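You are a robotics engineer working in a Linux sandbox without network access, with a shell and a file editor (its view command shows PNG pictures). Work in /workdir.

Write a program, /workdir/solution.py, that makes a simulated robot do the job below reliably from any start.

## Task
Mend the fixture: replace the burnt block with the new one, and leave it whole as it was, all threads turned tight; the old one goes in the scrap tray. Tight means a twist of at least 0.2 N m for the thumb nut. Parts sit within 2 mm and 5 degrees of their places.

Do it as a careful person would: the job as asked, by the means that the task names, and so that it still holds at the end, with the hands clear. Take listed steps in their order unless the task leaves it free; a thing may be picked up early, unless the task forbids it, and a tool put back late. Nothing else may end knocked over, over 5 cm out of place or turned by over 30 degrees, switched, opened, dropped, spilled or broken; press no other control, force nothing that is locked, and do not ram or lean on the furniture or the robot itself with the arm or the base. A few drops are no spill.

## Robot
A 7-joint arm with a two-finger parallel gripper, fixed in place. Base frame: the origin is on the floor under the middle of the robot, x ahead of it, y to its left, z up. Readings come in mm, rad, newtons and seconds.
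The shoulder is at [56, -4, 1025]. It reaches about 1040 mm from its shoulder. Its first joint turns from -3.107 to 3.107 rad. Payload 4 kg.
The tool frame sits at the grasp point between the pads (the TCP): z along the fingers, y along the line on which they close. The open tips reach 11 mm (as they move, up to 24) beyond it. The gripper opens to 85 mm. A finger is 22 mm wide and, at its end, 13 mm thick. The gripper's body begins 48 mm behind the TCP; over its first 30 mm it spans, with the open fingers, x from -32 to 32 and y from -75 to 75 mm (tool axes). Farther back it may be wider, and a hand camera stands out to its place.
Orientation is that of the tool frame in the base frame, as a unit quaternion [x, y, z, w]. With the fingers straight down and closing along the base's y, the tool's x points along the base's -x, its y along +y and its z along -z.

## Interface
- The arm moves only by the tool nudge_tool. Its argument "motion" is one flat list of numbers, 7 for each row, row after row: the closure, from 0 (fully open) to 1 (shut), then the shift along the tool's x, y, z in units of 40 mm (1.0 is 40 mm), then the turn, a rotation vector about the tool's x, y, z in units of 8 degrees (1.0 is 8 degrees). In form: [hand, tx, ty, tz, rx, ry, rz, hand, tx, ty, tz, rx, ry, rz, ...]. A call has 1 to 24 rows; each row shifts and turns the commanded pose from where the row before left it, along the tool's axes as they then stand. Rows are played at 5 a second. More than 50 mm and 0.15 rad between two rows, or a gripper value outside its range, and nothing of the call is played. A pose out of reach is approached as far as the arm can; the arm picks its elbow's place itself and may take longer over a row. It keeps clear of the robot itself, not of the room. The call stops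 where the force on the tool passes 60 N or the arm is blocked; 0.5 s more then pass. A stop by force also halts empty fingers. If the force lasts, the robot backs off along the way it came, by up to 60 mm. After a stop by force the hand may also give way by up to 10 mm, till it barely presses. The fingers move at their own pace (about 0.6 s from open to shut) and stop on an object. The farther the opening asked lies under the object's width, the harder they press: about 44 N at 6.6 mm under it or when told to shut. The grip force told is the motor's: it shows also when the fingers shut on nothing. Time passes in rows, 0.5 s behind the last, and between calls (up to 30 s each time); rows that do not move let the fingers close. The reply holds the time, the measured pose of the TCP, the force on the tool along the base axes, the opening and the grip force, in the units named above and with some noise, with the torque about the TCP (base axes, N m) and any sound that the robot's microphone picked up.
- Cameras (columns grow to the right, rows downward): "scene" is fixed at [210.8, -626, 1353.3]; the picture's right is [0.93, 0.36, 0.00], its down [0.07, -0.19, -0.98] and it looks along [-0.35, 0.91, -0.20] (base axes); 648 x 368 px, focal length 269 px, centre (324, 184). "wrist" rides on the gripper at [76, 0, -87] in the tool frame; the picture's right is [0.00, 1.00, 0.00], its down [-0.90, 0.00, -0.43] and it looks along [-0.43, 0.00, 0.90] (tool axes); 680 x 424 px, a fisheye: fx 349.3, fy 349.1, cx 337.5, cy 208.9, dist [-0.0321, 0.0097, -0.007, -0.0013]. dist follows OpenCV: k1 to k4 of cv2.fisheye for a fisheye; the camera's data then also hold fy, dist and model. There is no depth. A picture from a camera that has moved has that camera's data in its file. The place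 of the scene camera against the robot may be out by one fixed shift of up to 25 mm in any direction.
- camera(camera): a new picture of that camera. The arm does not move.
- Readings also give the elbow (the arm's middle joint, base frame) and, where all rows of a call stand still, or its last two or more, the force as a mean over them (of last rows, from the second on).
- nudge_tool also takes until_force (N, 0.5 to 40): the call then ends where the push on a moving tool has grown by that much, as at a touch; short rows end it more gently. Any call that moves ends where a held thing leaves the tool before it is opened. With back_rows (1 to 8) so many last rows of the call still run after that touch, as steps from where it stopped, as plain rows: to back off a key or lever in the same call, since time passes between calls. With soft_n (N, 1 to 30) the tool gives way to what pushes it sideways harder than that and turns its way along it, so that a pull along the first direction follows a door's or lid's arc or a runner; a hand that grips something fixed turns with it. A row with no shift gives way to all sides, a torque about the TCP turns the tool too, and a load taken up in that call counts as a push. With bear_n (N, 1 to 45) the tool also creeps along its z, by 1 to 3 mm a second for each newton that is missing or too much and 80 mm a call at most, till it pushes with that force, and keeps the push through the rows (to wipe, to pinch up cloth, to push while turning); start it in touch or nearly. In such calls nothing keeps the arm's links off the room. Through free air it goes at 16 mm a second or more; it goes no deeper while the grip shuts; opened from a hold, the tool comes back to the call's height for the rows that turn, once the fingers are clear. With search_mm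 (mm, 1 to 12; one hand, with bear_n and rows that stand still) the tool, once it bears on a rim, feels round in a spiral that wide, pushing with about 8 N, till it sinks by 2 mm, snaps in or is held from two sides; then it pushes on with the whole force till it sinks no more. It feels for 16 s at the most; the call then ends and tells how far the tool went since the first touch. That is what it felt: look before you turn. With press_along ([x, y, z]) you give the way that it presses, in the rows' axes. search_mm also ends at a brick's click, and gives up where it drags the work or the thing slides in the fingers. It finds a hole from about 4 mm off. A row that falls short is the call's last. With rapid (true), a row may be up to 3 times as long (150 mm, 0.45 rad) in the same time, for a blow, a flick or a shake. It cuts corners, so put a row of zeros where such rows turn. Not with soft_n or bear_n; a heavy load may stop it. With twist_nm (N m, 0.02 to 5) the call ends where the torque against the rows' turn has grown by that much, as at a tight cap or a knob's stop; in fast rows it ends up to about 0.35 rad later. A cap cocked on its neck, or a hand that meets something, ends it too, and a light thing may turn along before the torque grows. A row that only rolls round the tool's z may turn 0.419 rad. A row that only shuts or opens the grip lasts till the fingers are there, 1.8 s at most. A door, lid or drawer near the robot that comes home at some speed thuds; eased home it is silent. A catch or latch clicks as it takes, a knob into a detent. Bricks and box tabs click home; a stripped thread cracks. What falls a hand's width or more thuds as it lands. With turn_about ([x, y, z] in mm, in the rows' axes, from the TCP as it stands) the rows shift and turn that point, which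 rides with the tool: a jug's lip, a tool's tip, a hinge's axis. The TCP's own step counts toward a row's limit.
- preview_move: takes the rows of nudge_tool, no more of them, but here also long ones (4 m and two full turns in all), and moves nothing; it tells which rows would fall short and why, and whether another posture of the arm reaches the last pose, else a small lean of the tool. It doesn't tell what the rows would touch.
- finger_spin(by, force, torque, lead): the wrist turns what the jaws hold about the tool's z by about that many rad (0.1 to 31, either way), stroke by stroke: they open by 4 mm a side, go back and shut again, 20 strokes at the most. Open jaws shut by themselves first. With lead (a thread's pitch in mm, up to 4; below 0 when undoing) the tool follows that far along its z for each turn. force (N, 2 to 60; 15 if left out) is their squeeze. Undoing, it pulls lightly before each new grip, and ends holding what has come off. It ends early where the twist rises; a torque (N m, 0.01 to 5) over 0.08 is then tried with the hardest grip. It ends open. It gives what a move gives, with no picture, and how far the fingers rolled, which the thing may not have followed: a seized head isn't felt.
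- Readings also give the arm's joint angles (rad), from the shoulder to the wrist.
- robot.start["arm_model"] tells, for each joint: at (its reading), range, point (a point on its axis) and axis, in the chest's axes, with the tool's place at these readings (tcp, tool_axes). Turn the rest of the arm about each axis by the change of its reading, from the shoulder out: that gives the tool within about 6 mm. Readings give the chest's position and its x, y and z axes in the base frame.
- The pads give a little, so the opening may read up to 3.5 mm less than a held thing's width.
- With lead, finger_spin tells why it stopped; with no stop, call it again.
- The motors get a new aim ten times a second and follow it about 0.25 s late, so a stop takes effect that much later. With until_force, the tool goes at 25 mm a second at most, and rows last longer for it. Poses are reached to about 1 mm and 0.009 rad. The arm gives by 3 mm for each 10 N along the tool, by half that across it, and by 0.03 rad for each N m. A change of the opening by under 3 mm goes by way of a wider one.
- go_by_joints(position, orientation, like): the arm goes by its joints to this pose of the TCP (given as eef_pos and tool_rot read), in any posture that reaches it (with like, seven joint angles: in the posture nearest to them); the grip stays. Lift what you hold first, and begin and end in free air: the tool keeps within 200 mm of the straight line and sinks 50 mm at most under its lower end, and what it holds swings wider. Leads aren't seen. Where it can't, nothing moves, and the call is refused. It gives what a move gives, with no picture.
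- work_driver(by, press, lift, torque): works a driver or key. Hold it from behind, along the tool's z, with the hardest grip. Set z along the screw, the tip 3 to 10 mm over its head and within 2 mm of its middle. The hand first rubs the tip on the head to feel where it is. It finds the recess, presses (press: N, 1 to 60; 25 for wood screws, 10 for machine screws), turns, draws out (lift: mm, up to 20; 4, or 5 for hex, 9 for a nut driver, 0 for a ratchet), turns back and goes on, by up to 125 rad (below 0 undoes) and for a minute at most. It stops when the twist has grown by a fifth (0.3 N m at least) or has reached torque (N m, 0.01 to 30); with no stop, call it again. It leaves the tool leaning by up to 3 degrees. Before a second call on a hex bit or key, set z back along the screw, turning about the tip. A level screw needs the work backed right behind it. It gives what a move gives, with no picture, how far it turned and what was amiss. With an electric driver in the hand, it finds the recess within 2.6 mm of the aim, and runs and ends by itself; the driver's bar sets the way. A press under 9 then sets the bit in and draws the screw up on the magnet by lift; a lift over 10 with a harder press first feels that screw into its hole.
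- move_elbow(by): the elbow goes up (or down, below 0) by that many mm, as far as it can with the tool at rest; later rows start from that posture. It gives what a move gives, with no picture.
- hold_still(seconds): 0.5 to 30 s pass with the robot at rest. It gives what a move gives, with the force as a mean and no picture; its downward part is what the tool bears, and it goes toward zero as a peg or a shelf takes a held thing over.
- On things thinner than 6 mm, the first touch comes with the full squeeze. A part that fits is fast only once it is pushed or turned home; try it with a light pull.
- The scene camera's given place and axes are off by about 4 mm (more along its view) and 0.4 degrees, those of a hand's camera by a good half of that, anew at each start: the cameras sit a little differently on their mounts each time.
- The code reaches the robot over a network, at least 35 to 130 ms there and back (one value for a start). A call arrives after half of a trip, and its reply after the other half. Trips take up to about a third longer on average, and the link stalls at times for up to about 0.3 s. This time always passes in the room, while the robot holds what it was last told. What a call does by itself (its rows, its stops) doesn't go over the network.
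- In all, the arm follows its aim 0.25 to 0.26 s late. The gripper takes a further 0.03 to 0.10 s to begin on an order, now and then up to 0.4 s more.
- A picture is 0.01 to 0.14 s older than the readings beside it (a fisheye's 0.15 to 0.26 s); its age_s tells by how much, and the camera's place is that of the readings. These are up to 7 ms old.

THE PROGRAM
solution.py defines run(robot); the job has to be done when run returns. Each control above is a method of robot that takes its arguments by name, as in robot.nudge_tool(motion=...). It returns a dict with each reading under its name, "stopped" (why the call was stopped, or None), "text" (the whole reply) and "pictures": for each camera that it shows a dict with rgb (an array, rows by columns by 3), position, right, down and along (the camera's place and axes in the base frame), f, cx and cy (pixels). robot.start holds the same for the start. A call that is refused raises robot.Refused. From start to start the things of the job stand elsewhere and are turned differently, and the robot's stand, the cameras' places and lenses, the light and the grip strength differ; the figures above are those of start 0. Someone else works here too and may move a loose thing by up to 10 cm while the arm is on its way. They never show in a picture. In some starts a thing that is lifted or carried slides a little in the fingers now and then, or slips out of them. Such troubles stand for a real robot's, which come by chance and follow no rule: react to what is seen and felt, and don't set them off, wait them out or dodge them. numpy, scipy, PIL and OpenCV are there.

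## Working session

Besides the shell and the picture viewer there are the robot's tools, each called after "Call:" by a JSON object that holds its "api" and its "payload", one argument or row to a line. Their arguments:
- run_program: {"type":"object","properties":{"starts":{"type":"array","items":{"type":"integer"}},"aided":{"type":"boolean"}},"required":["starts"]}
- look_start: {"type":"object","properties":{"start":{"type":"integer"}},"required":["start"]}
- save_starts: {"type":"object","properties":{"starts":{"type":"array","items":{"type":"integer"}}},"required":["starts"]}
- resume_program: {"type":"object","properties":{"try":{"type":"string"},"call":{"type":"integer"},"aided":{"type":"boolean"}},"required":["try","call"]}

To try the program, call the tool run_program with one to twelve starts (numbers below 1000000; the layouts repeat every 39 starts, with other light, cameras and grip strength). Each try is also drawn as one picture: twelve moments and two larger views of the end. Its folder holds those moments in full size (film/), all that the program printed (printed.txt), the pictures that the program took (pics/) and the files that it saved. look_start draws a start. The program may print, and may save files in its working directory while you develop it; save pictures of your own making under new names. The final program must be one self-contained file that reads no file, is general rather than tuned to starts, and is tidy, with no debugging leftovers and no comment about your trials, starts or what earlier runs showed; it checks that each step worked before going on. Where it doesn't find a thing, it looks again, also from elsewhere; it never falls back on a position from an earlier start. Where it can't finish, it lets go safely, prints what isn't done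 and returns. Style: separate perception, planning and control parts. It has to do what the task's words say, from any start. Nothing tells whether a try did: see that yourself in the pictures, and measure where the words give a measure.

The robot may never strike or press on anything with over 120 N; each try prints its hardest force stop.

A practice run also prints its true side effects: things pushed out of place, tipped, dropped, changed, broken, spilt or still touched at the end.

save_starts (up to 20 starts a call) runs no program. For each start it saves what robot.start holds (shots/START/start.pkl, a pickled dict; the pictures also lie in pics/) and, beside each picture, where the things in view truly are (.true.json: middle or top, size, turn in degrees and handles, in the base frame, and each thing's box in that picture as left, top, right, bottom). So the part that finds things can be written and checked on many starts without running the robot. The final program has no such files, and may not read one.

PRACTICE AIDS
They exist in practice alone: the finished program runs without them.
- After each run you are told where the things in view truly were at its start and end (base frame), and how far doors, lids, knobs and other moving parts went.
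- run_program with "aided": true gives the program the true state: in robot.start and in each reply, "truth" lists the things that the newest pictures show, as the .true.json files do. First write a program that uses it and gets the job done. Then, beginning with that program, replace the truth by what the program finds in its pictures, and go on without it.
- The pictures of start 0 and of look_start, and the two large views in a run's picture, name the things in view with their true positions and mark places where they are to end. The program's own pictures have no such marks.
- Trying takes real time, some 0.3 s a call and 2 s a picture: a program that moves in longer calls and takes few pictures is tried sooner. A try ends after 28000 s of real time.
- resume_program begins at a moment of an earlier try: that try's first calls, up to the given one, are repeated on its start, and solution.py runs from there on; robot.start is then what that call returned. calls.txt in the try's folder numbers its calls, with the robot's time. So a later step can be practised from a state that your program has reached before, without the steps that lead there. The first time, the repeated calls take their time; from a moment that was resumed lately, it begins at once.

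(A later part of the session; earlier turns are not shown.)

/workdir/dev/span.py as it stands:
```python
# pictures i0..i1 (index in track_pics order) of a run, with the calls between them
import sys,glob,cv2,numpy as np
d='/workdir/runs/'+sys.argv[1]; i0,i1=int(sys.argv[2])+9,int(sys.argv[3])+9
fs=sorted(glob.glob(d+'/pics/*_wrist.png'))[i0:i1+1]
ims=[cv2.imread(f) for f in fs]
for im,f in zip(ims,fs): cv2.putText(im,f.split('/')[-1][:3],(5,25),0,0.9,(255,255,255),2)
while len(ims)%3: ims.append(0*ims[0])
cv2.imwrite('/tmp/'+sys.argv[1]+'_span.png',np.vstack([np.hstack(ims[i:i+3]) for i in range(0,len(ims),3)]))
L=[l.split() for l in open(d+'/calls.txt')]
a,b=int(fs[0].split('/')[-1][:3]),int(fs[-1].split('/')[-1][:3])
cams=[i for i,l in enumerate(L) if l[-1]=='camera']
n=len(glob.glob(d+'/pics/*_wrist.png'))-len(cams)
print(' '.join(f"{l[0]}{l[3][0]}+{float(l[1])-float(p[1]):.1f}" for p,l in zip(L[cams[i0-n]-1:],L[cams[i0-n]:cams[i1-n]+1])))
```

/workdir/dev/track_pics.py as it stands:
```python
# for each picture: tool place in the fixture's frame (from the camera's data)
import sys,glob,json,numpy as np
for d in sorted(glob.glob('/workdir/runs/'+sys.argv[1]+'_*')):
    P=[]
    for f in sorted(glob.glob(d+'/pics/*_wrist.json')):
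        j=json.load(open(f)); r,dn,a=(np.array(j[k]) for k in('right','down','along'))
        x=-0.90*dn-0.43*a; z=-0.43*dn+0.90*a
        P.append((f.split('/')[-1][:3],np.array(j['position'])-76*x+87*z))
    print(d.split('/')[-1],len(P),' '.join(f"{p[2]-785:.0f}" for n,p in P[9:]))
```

View /tmp/064_start128613_span.png

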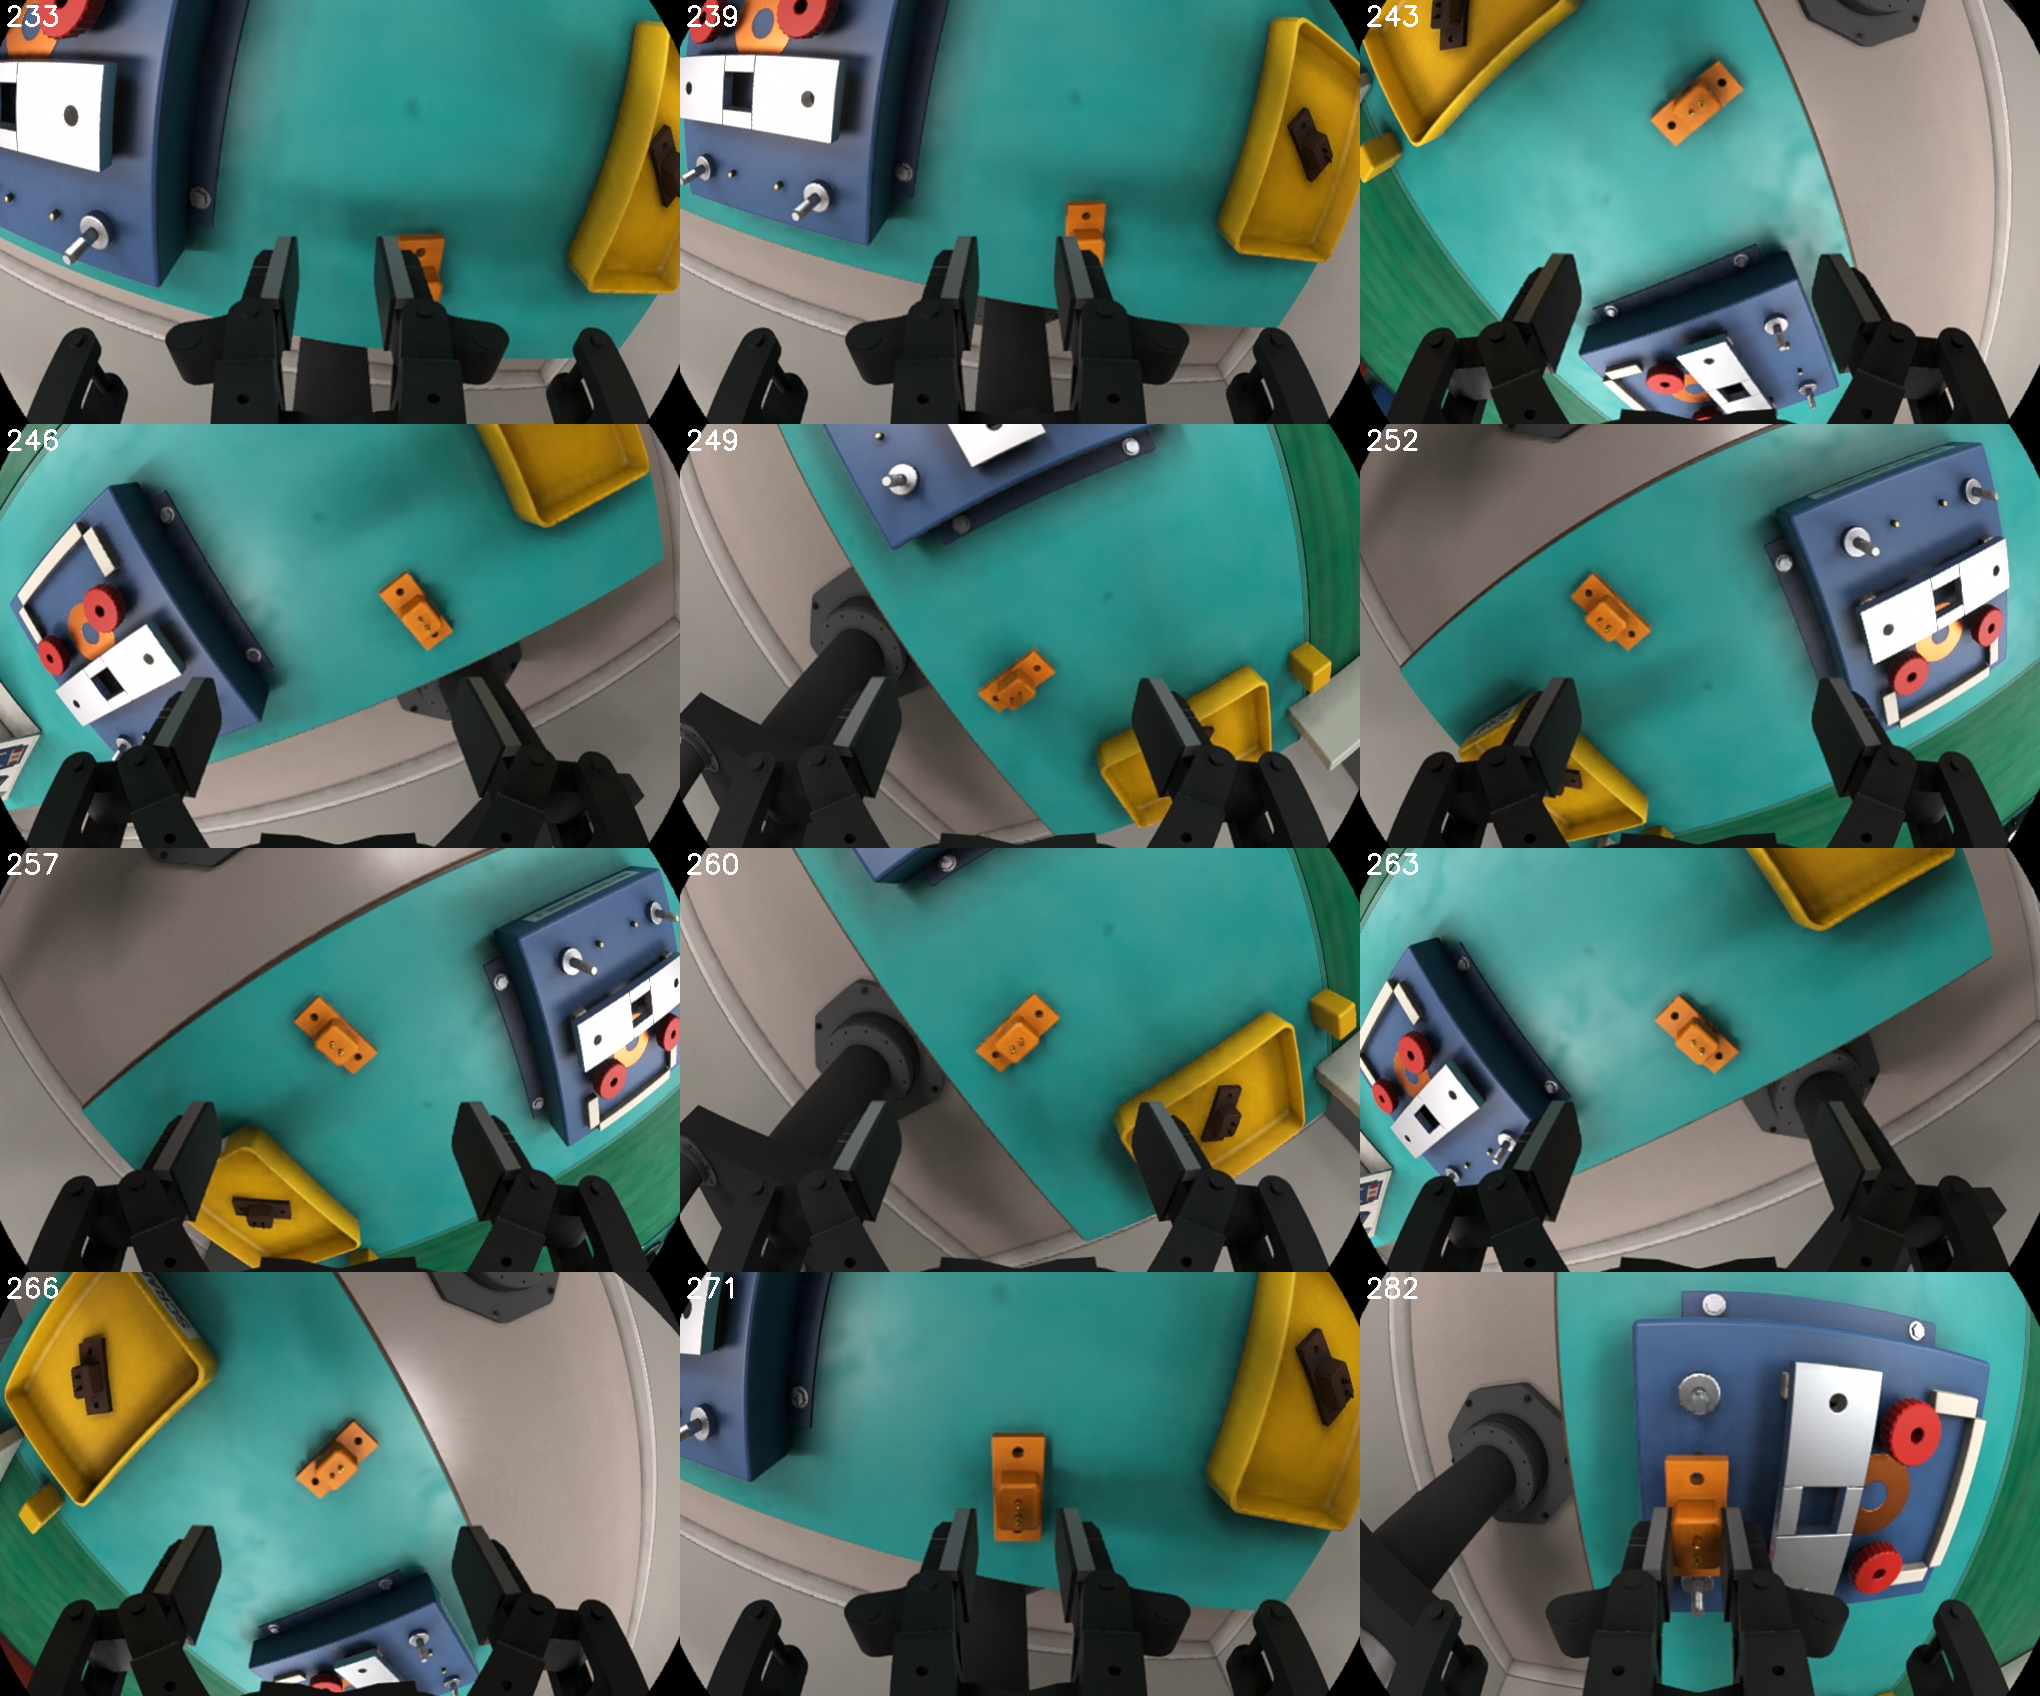

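View /tmp/064_start598132_span.png

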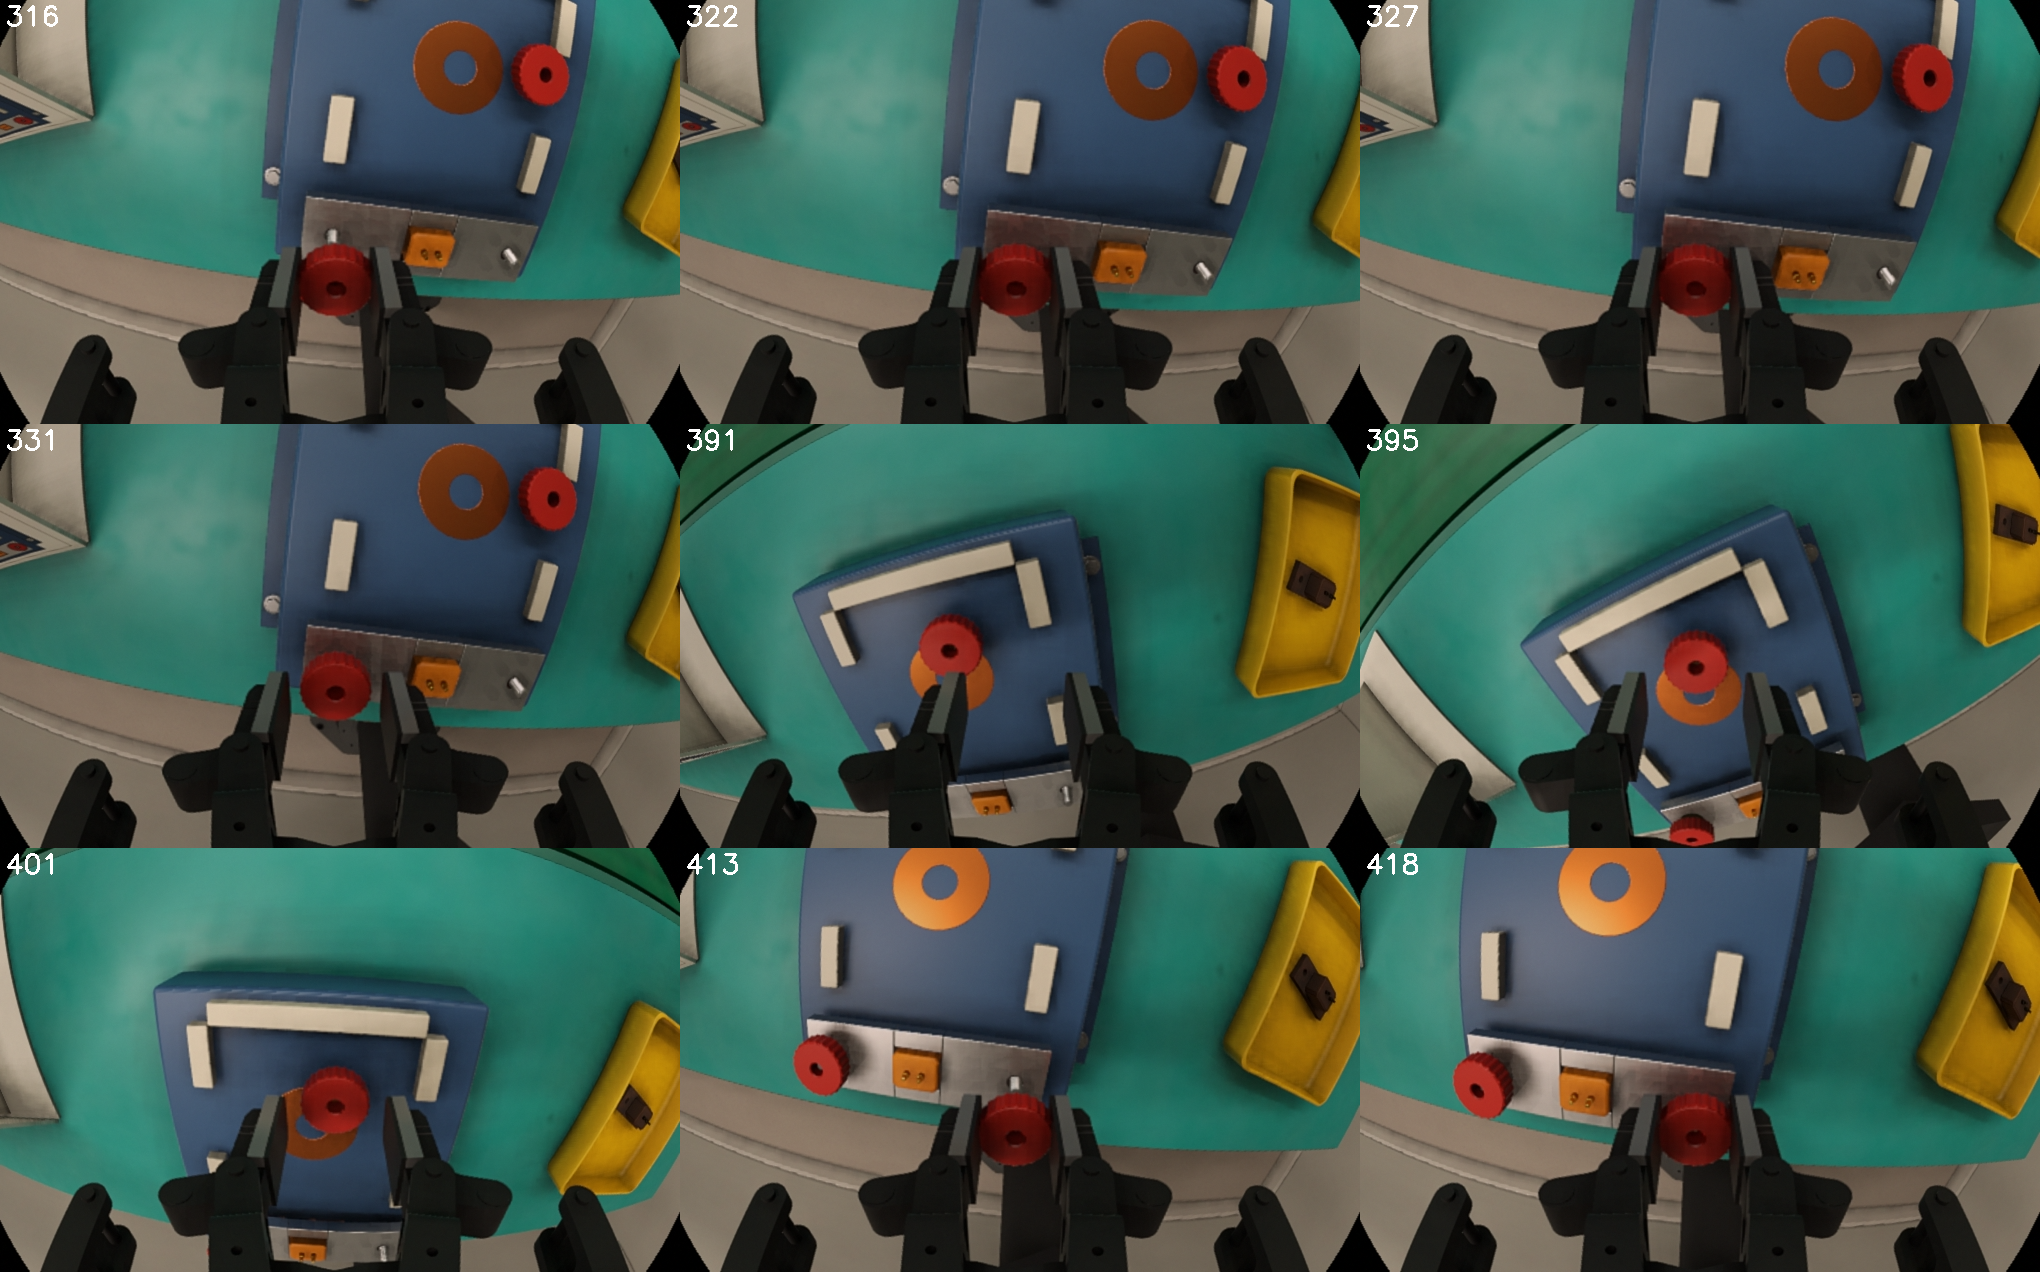

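Call:
{"api": "run_program", "payload": {
  "starts": [448951,919848,736657,242105,403653,936226,213253,997543,711961,443956,597725,582112]
}}

```text
start 448951: the program ran to its end; ended at 811 s after 478 calls; force stops 0; side effects: none; picture: runs/065_start448951/film.png
truly, at the start (base frame, mm): new block middle [345.0, 552.0, 763.0], turned -151.0 degrees; clamp plate middle [207.0, 603.0, 795.0], turned -45.0 degrees; thumb nut middle [175.0, 636.0, 807.0], turned -45.0 degrees; thumb nut middle [240.0, 571.0, 807.0], turned -45.0 degrees; burnt block middle [207.0, 603.0, 798.0], turned -45.0 degrees; scrap tray top [479.0, 450.0, 754.0], turned -29.0 degrees; scrap tray middle [479.0, 450.0, 765.0], turned -29.0 degrees
truly, at the end (base frame, mm): new block middle [207.0, 603.0, 798.0], turned 135.0 degrees; clamp plate middle [207.0, 603.0, 795.0], turned -46.0 degrees; thumb nut middle [175.0, 636.0, 807.0], turned -174.0 degrees; thumb nut middle [240.0, 571.0, 807.0], turned 167.0 degrees; burnt block middle [478.0, 452.0, 767.0], turned -74.0 degrees; scrap tray top [479.0, 450.0, 754.0], turned -29.0 degrees; scrap tray middle [479.0, 450.0, 765.0], turned -29.0 degrees
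The fixture is mended.

start 919848: the program ran to its end; ended at 753 s after 441 calls; force stops 0; side effects: none; picture: runs/065_start919848/film.png
truly, at the start (base frame, mm): new block middle [477.0, 487.0, 763.0], turned 35.0 degrees; clamp plate middle [313.0, 568.0, 795.0], turned -45.0 degrees; thumb nut middle [281.0, 600.0, 807.0], turned -45.0 degrees; thumb nut middle [346.0, 535.0, 807.0], turned -45.0 degrees; scrap tray top [582.0, 377.0, 754.0], turned -26.0 degrees
truly, at the end (base frame, mm): new block middle [313.0, 568.0, 798.0], turned 135.0 degrees; clamp plate middle [313.0, 568.0, 795.0], turned -45.0 degrees; thumb nut middle [281.0, 600.0, 807.0], turned 38.0 degrees; thumb nut middle [346.0, 535.0, 807.0], turned 171.0 degrees; burnt block middle [581.0, 378.0, 767.0], turned -75.0 degrees; scrap tray top [582.0, 377.0, 754.0], turned -26.0 degrees; scrap tray middle [582.0, 377.0, 765.0], turned -26.0 degrees
The fixture is mended.

start 736657: the program ran to its end; ended at 874 s after 509 calls; force stops 0; side effects: none; picture: runs/065_start736657/film.png
truly, at the start (base frame, mm): new block middle [354.0, 332.0, 763.0], turned 124.0 degrees; clamp plate middle [278.0, 462.0, 795.0], turned -45.0 degrees; thumb nut middle [245.0, 494.0, 807.0], turned -45.0 degrees; thumb nut middle [310.0, 429.0, 807.0], turned -45.0 degrees; burnt block middle [278.0, 462.0, 798.0], turned -45.0 degrees; scrap tray top [494.0, 357.0, 754.0], turned 125.0 degrees; scrap tray middle [494.0, 357.0, 765.0], turned 125.0 degrees
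truly, at the end (base frame, mm): new block middle [278.0, 462.0, 798.0], turned 135.0 degrees; clamp plate middle [277.0, 462.0, 795.0], turned -45.0 degrees; thumb nut middle [245.0, 494.0, 807.0], turned 38.0 degrees; thumb nut middle [310.0, 429.0, 807.0], turned 176.0 degrees; burnt block middle [493.0, 359.0, 767.0], turned -70.0 degrees; scrap tray top [494.0, 357.0, 754.0], turned 125.0 degrees; scrap tray middle [494.0, 357.0, 765.0], turned 125.0 degrees
The fixture is mended.

start 242105: the program ran to its end; ended at 911 s after 540 calls; force stops 0; side effects: none; picture: runs/065_start242105/film.png
truly, at the start (base frame, mm): new block middle [105.0, 768.0, 763.0], turned -94.0 degrees; clamp plate middle [136.0, 603.0, 795.0], turned -45.0 degrees; thumb nut middle [104.0, 636.0, 807.0], turned -45.0 degrees; thumb nut middle [169.0, 571.0, 807.0], turned -45.0 degrees; burnt block middle [136.0, 603.0, 798.0], turned -45.0 degrees; scrap tray top [342.0, 490.0, 754.0], turned -42.0 degrees; scrap tray middle [342.0, 490.0, 765.0], turned -42.0 degrees
truly, at the end (base frame, mm): new block middle [136.0, 603.0, 798.0], turned -45.0 degrees; clamp plate middle [136.0, 603.0, 795.0], turned -45.0 degrees; thumb nut middle [104.0, 636.0, 807.0], turned -179.0 degrees; thumb nut middle [169.0, 571.0, 807.0], turned -179.0 degrees; scrap tray middle [342.0, 490.0, 765.0], turned -42.0 degrees
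The fixture is mended.

start 403653: the program ran to its end; ended at 843 s after 500 calls; force stops 0; side effects: none; picture: runs/065_start403653/film.png
truly, at the start (base frame, mm): new block middle [500.0, 404.0, 763.0], turned -20.0 degrees; clamp plate middle [313.0, 497.0, 795.0], turned -45.0 degrees; thumb nut middle [281.0, 530.0, 807.0], turned -45.0 degrees; thumb nut middle [346.0, 465.0, 807.0], turned -45.0 degrees; burnt block middle [313.0, 497.0, 798.0], turned -45.0 degrees; scrap tray top [633.0, 339.0, 754.0], turned -33.0 degrees
truly, at the end (base frame, mm): new block middle [313.0, 497.0, 798.0], turned -45.0 degrees; clamp plate middle [313.0, 497.0, 795.0], turned -45.0 degrees; thumb nut middle [281.0, 530.0, 807.0], turned 25.0 degrees; thumb nut middle [346.0, 465.0, 807.0], turned -180.0 degrees; burnt block middle [634.0, 338.0, 767.0], turned -77.0 degrees; scrap tray top [633.0, 339.0, 754.0], turned -33.0 degrees; scrap tray middle [633.0, 339.0, 765.0], turned -33.0 degrees
The fixture is mended.

start 936226: the program ran to its end; ended at 903 s after 537 calls; force stops 0; side effects: none; picture: runs/065_start936226/film.png
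truly, at the start (base frame, mm): new block middle [315.0, 522.0, 763.0], turned -52.0 degrees; clamp plate middle [243.0, 639.0, 795.0], turned -45.0 degrees; thumb nut middle [210.0, 671.0, 807.0], turned -45.0 degrees; thumb nut middle [275.0, 606.0, 807.0], turned -45.0 degrees; burnt block middle [243.0, 639.0, 798.0], turned -45.0 degrees; scrap tray top [492.0, 552.0, 754.0], turned -47.0 degrees; scrap tray middle [492.0, 552.0, 765.0], turned -47.0 degrees
truly, at the end (base frame, mm): new block middle [243.0, 638.0, 798.0], turned -45.0 degrees; clamp plate middle [243.0, 638.0, 795.0], turned -45.0 degrees; thumb nut middle [210.0, 671.0, 807.0], turned -172.0 degrees; thumb nut middle [275.0, 606.0, 807.0], turned 167.0 degrees; burnt block middle [493.0, 549.0, 767.0], turned -67.0 degrees; scrap tray top [492.0, 552.0, 754.0], turned -47.0 degrees; scrap tray middle [492.0, 552.0, 765.0], turned -47.0 degrees
The fixture is mended.

start 213253: the program ran to its end; ended at 723 s after 423 calls; force stops 0; side effects: none; picture: runs/065_start213253/film.png
truly, at the start (base frame, mm): new block middle [384.0, 529.0, 763.0], turned -113.0 degrees; clamp plate middle [207.0, 532.0, 795.0], turned -45.0 degrees; thumb nut middle [175.0, 565.0, 807.0], turned -45.0 degrees; thumb nut middle [240.0, 500.0, 807.0], turned -45.0 degrees; burnt block middle [207.0, 532.0, 798.0], turned -45.0 degrees; scrap tray top [442.0, 359.0, 754.0], turned -71.0 degrees
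truly, at the end (base frame, mm): new block middle [207.0, 533.0, 798.0], turned -45.0 degrees; clamp plate middle [207.0, 532.0, 795.0], turned -45.0 degrees; thumb nut middle [175.0, 565.0, 807.0], turned 39.0 degrees; thumb nut middle [240.0, 500.0, 807.0], turned 167.0 degrees; burnt block middle [443.0, 360.0, 767.0], turned -76.0 degrees; scrap tray top [442.0, 359.0, 754.0], turned -71.0 degrees; scrap tray middle [442.0, 359.0, 765.0], turned -71.0 degrees; leaflet middle [8.0, 870.0, 883.0], turned -35.0 degrees
The fixture is mended.

start 997543: the program ran to its end; ended at 766 s after 458 calls; force stops 0; side effects: none; picture: runs/065_start997543/film.png
truly, at the start (base frame, mm): new block middle [384.0, 529.0, 763.0], turned -113.0 degrees; clamp plate middle [207.0, 532.0, 795.0], turned -45.0 degrees; thumb nut middle [175.0, 565.0, 807.0], turned -45.0 degrees; thumb nut middle [240.0, 500.0, 807.0], turned -45.0 degrees; burnt block middle [207.0, 532.0, 798.0], turned -45.0 degrees; scrap tray top [442.0, 359.0, 754.0], turned -71.0 degrees; scrap tray middle [442.0, 359.0, 765.0], turned -71.0 degrees
truly, at the end (base frame, mm): new block middle [207.0, 532.0, 798.0], turned -45.0 degrees; clamp plate middle [207.0, 532.0, 795.0], turned -45.0 degrees; thumb nut middle [175.0, 565.0, 807.0], turned -163.0 degrees; thumb nut middle [240.0, 500.0, 807.0], turned 170.0 degrees; burnt block middle [443.0, 360.0, 767.0], turned -76.0 degrees; scrap tray top [442.0, 359.0, 754.0], turned -71.0 degrees; scrap tray middle [442.0, 359.0, 765.0], turned -71.0 degrees; leaflet middle [8.0, 870.0, 883.0], turned -35.0 degrees
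The fixture is mended.

start 711961: the program ran to its end; ended at 836 s after 459 calls; force stops 0; side effects: none; picture: runs/065_start711961/film.png
truly, at the start (base frame, mm): new block middle [373.0, 497.0, 763.0], turned 13.0 degrees; clamp plate middle [207.0, 532.0, 795.0], turned -45.0 degrees; thumb nut middle [175.0, 565.0, 807.0], turned -45.0 degrees; thumb nut middle [240.0, 500.0, 807.0], turned -45.0 degrees; burnt block middle [207.0, 532.0, 798.0], turned -45.0 degrees; scrap tray top [481.0, 400.0, 754.0], turned -42.0 degrees; scrap tray middle [481.0, 400.0, 765.0], turned -42.0 degrees
truly, at the end (base frame, mm): new block middle [207.0, 532.0, 798.0], turned -45.0 degrees; clamp plate middle [207.0, 533.0, 795.0], turned -45.0 degrees; thumb nut middle [175.0, 565.0, 807.0], turned 39.0 degrees; thumb nut middle [240.0, 500.0, 807.0], turned 169.0 degrees; burnt block middle [482.0, 403.0, 767.0], turned -76.0 degrees; scrap tray top [481.0, 400.0, 754.0], turned -42.0 degrees; scrap tray middle [481.0, 400.0, 765.0], turned -42.0 degrees
The fixture is mended.

start 443956: the program ran to its end; ended at 800 s after 481 calls; force stops 0; side effects: none; picture: runs/065_start443956/film.png
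truly, at the start (base frame, mm): new block middle [368.0, 447.0, 763.0], turned 60.0 degrees; clamp plate middle [172.0, 497.0, 795.0], turned -45.0 degrees; thumb nut middle [139.0, 530.0, 807.0], turned -45.0 degrees; thumb nut middle [204.0, 465.0, 807.0], turned -45.0 degrees; burnt block middle [172.0, 497.0, 798.0], turned -45.0 degrees; scrap tray top [445.0, 321.0, 754.0], turned -73.0 degrees; scrap tray middle [445.0, 321.0, 765.0], turned -73.0 degrees
truly, at the end (base frame, mm): new block middle [172.0, 497.0, 798.0], turned 135.0 degrees; clamp plate middle [172.0, 497.0, 795.0], turned -45.0 degrees; thumb nut middle [139.0, 530.0, 807.0], turned 41.0 degrees; thumb nut middle [204.0, 465.0, 807.0], turned 168.0 degrees; burnt block middle [446.0, 321.0, 767.0], turned -82.0 degrees; scrap tray top [445.0, 321.0, 754.0], turned -73.0 degrees; scrap tray middle [445.0, 321.0, 765.0], turned -73.0 degrees; leaflet middle [-26.0, 833.0, 883.0], turned -34.0 degrees
The fixture is mended.

start 597725: the program ran to its end; ended at 797 s after 447 calls; force stops 0; side effects: none; picture: runs/065_start597725/film.png
truly, at the start (base frame, mm): new block middle [413.0, 580.0, 763.0], turned -36.0 degrees; clamp plate middle [243.0, 639.0, 795.0], turned -45.0 degrees; thumb nut middle [210.0, 671.0, 807.0], turned -45.0 degrees; thumb nut middle [275.0, 606.0, 807.0], turned -45.0 degrees; burnt block middle [243.0, 639.0, 798.0], turned -45.0 degrees; scrap tray top [486.0, 464.0, 754.0], turned -42.0 degrees; scrap tray middle [486.0, 464.0, 765.0], turned -42.0 degrees
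truly, at the end (base frame, mm): new block middle [243.0, 638.0, 798.0], turned -45.0 degrees; clamp plate middle [242.0, 639.0, 795.0], turned -45.0 degrees; thumb nut middle [210.0, 671.0, 807.0], turned -172.0 degrees; thumb nut middle [275.0, 606.0, 807.0], turned 168.0 degrees; burnt block middle [487.0, 463.0, 767.0], turned -71.0 degrees; scrap tray top [486.0, 464.0, 754.0], turned -42.0 degrees; scrap tray middle [486.0, 464.0, 765.0], turned -42.0 degrees
The fixture is mended.

start 582112: the program ran to its end; ended at 818 s after 503 calls; force stops 0; side effects: none; picture: runs/065_start582112/film.png
truly, at the start (base frame, mm): new block middle [274.0, 518.0, 763.0], turned 110.0 degrees; clamp plate middle [101.0, 568.0, 795.0], turned -45.0 degrees; thumb nut middle [69.0, 600.0, 807.0], turned -45.0 degrees; thumb nut middle [134.0, 535.0, 807.0], turned -45.0 degrees; burnt block middle [101.0, 568.0, 798.0], turned -45.0 degrees; scrap tray top [353.0, 364.0, 754.0], turned -36.0 degrees
truly, at the end (base frame, mm): new block middle [101.0, 568.0, 798.0], turned 135.0 degrees; clamp plate middle [100.0, 568.0, 795.0], turned -45.0 degrees; thumb nut middle [69.0, 600.0, 807.0], turned -172.0 degrees; thumb nut middle [134.0, 535.0, 807.0], turned 179.0 degrees; scrap tray middle [353.0, 364.0, 765.0], turned -36.0 degrees
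The fixture is mended.
```

```bash
cd /workdir; python3 dev/track_pics.py 065; cat > dev/trays.py <<'EOF'
import sys,glob,cv2,numpy as np
ims=[]
for d in sorted(glob.glob('/workdir/runs/'+sys.argv[1]+'_*')):
    im=cv2.resize(cv2.imread(sorted(glob.glob(d+'/pics/*_wrist.png'))[-3]),None,fx=.55,fy=.55,interpolation=cv2.INTER_AREA)
    cv2.putText(im,d.split('start')[-1],(5,20),0,0.7,(255,255,255),2); ims.append(im)
while len(ims)%4: ims.append(0*ims[0])
cv2.imwrite('/tmp/trays.png',np.vstack([np.hstack(ims[i:i+4]) for i in range(0,len(ims),4)]))
EOF
python3 dev/trays.py 065
```

```text
065_start213253 50 91 43 25 60 45 28 59 60 44 43 27 59 59 56 103 16 0 93 61 20 49 32 59 60 45 55 24 58 62 47 63 47 60 59 47 65 47 59 118 100 101
065_start242105 64 90 43 28 59 44 28 59 60 43 44 28 59 60 55 104 17 0 94 60 21 48 31 60 58 45 56 34 25 61 59 83 86 84 84 84 84 86 83 85 84 85 85 46 67 54 47 59 61 47 64 46 60 118 103 100
065_start403653 51 88 43 28 58 43 28 59 60 43 43 26 58 58 56 100 16 3 94 60 20 49 37 32 59 58 46 55 23 60 58 47 66 47 60 60 47 65 46 59 118 105 98
065_start443956 52 91 44 27 60 44 28 59 59 44 42 27 60 59 55 102 18 2 95 58 22 48 36 31 59 60 46 56 33 24 59 61 47 65 48 59 60 47 64 47 59 119 100 100
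065_start448951 51 87 44 28 60 44 29 59 60 44 43 27 60 61 56 100 17 -0 95 62 21 48 30 60 59 45 56 33 24 58 61 47 65 48 60 60 47 64 47 60 119 102 100
065_start582112 53 98 45 28 59 45 27 59 58 44 43 27 58 59 56 101 17 1 93 60 22 48 37 31 58 59 46 56 32 24 59 59 47 67 52 47 60 58 47 66 47 60 117 101 101
065_start597725 53 90 44 29 59 45 28 59 59 44 42 28 59 59 56 103 15 -0 94 58 20 48 36 31 59 59 45 55 32 24 59 59 47 66 52 46 60 59 47 63 46 60 119 101 98
065_start711961 52 90 44 28 59 45 28 59 60 44 43 26 59 59 56 101 16 0 94 58 21 48 35 31 60 59 45 55 32 24 59 60 46 65 47 59 58 47 64 46 59 120 97 101
065_start736657 51 92 45 28 59 43 28 58 62 44 41 26 59 60 55 100 16 0 95 60 20 49 31 60 56 45 56 32 24 60 60 47 66 47 59 60 47 65 47 58 118 103 99
065_start919848 50 89 43 28 59 44 28 59 60 43 42 26 59 60 55 103 17 1 94 58 21 49 31 60 59 45 55 24 59 60 47 65 47 59 59 47 65 47 60 119 100 100
065_start936226 63 87 42 28 60 43 28 58 56 43 41 25 58 60 54 104 15 0 95 60 20 59 85 85 83 83 82 84 85 84 21 48 34 33 57 60 44 55 44 32 24 59 58 47 67 46 57 59 46 61 45 58 119 99 100
065_start997543 51 85 44 28 59 44 25 59 59 44 41 26 60 59 56 103 17 3 95 61 21 49 32 60 58 44 56 32 24 59 60 46 66 48 59 61 47 65 47 59 119 103 98
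```

View /tmp/trays.png

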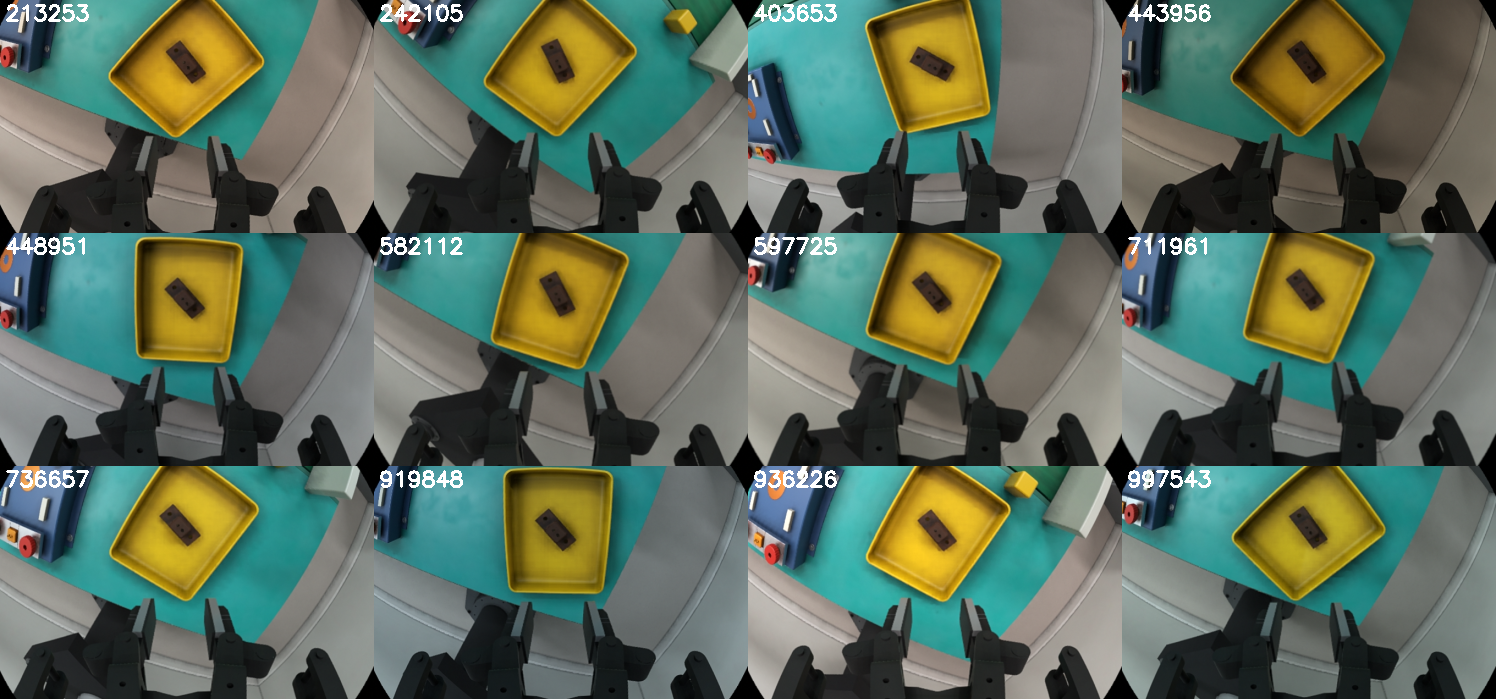

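```bash
cd /workdir; python3 dev/span.py 065_start242105 28 42; python3 dev/span.py 065_start936226 18 26; python3 -c "
import cv2
for n in ('242105','936226'):
    f=f'/tmp/065_start{n}_span.png'; cv2.imwrite(f,cv2.resize(cv2.imread(f),None,fx=.7,fy=.7,interpolation=cv2.INTER_AREA))"
```

```text
277c+0.1 278n+2.2 279h+1.1 280h+1.1 281c+0.1 282n+1.0 283n+3.1 284h+1.1 285c+0.1 286n+2.2 287h+1.0 288h+1.1 289c+0.1 290n+2.5 291h+1.1 292c+0.1 293n+2.6 294h+1.0 295h+1.1 296c+0.1 297n+8.0 298h+1.1 299h+1.1 300c+0.0 301n+1.9 302h+1.1 303c+0.1 304n+2.3 305h+1.1 306c+0.1 307n+2.6 308h+1.1 309c+0.1 310n+11.7 311n+0.8 312n+2.0 313n+1.0 314n+2.2 315n+1.0 316n+1.0 317n+1.0 318n+1.0 319n+1.3 320n+1.4 321n+1.4 322n+1.8 323n+2.0 324n+2.9 325n+1.7 326n+2.6 327h+1.1 328n+0.8 329n+2.3 330h+1.1 331c+0.1 332n+2.4 333h+1.1 334c+0.0 335n+2.4 336h+1.1 337c+0.1 338n+2.5 339h+1.1 340h+1.0 341c+0.1 342n+6.9 343n+0.8 344n+1.0 345n+1.0 346h+1.1 347c+0.1
212c+0.0 213n+1.7 214n+0.9 215n+1.0 216n+1.0 217h+1.0 218c+0.1 219h+1.1 220n+1.1 221n+0.8 222h+1.0 223c+0.1 224n+0.9 225n+1.6 226h+1.0 227c+0.1 228n+1.8 229h+1.1 230c+0.0 231n+1.9 232h+1.1 233h+1.1 234c+0.1 235n+2.3 236h+1.1 237h+1.0 238c+0.0 239n+8.2 240h+1.0 241h+1.0 242c+0.1 243n+2.1 244h+1.1 245c+0.0
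```

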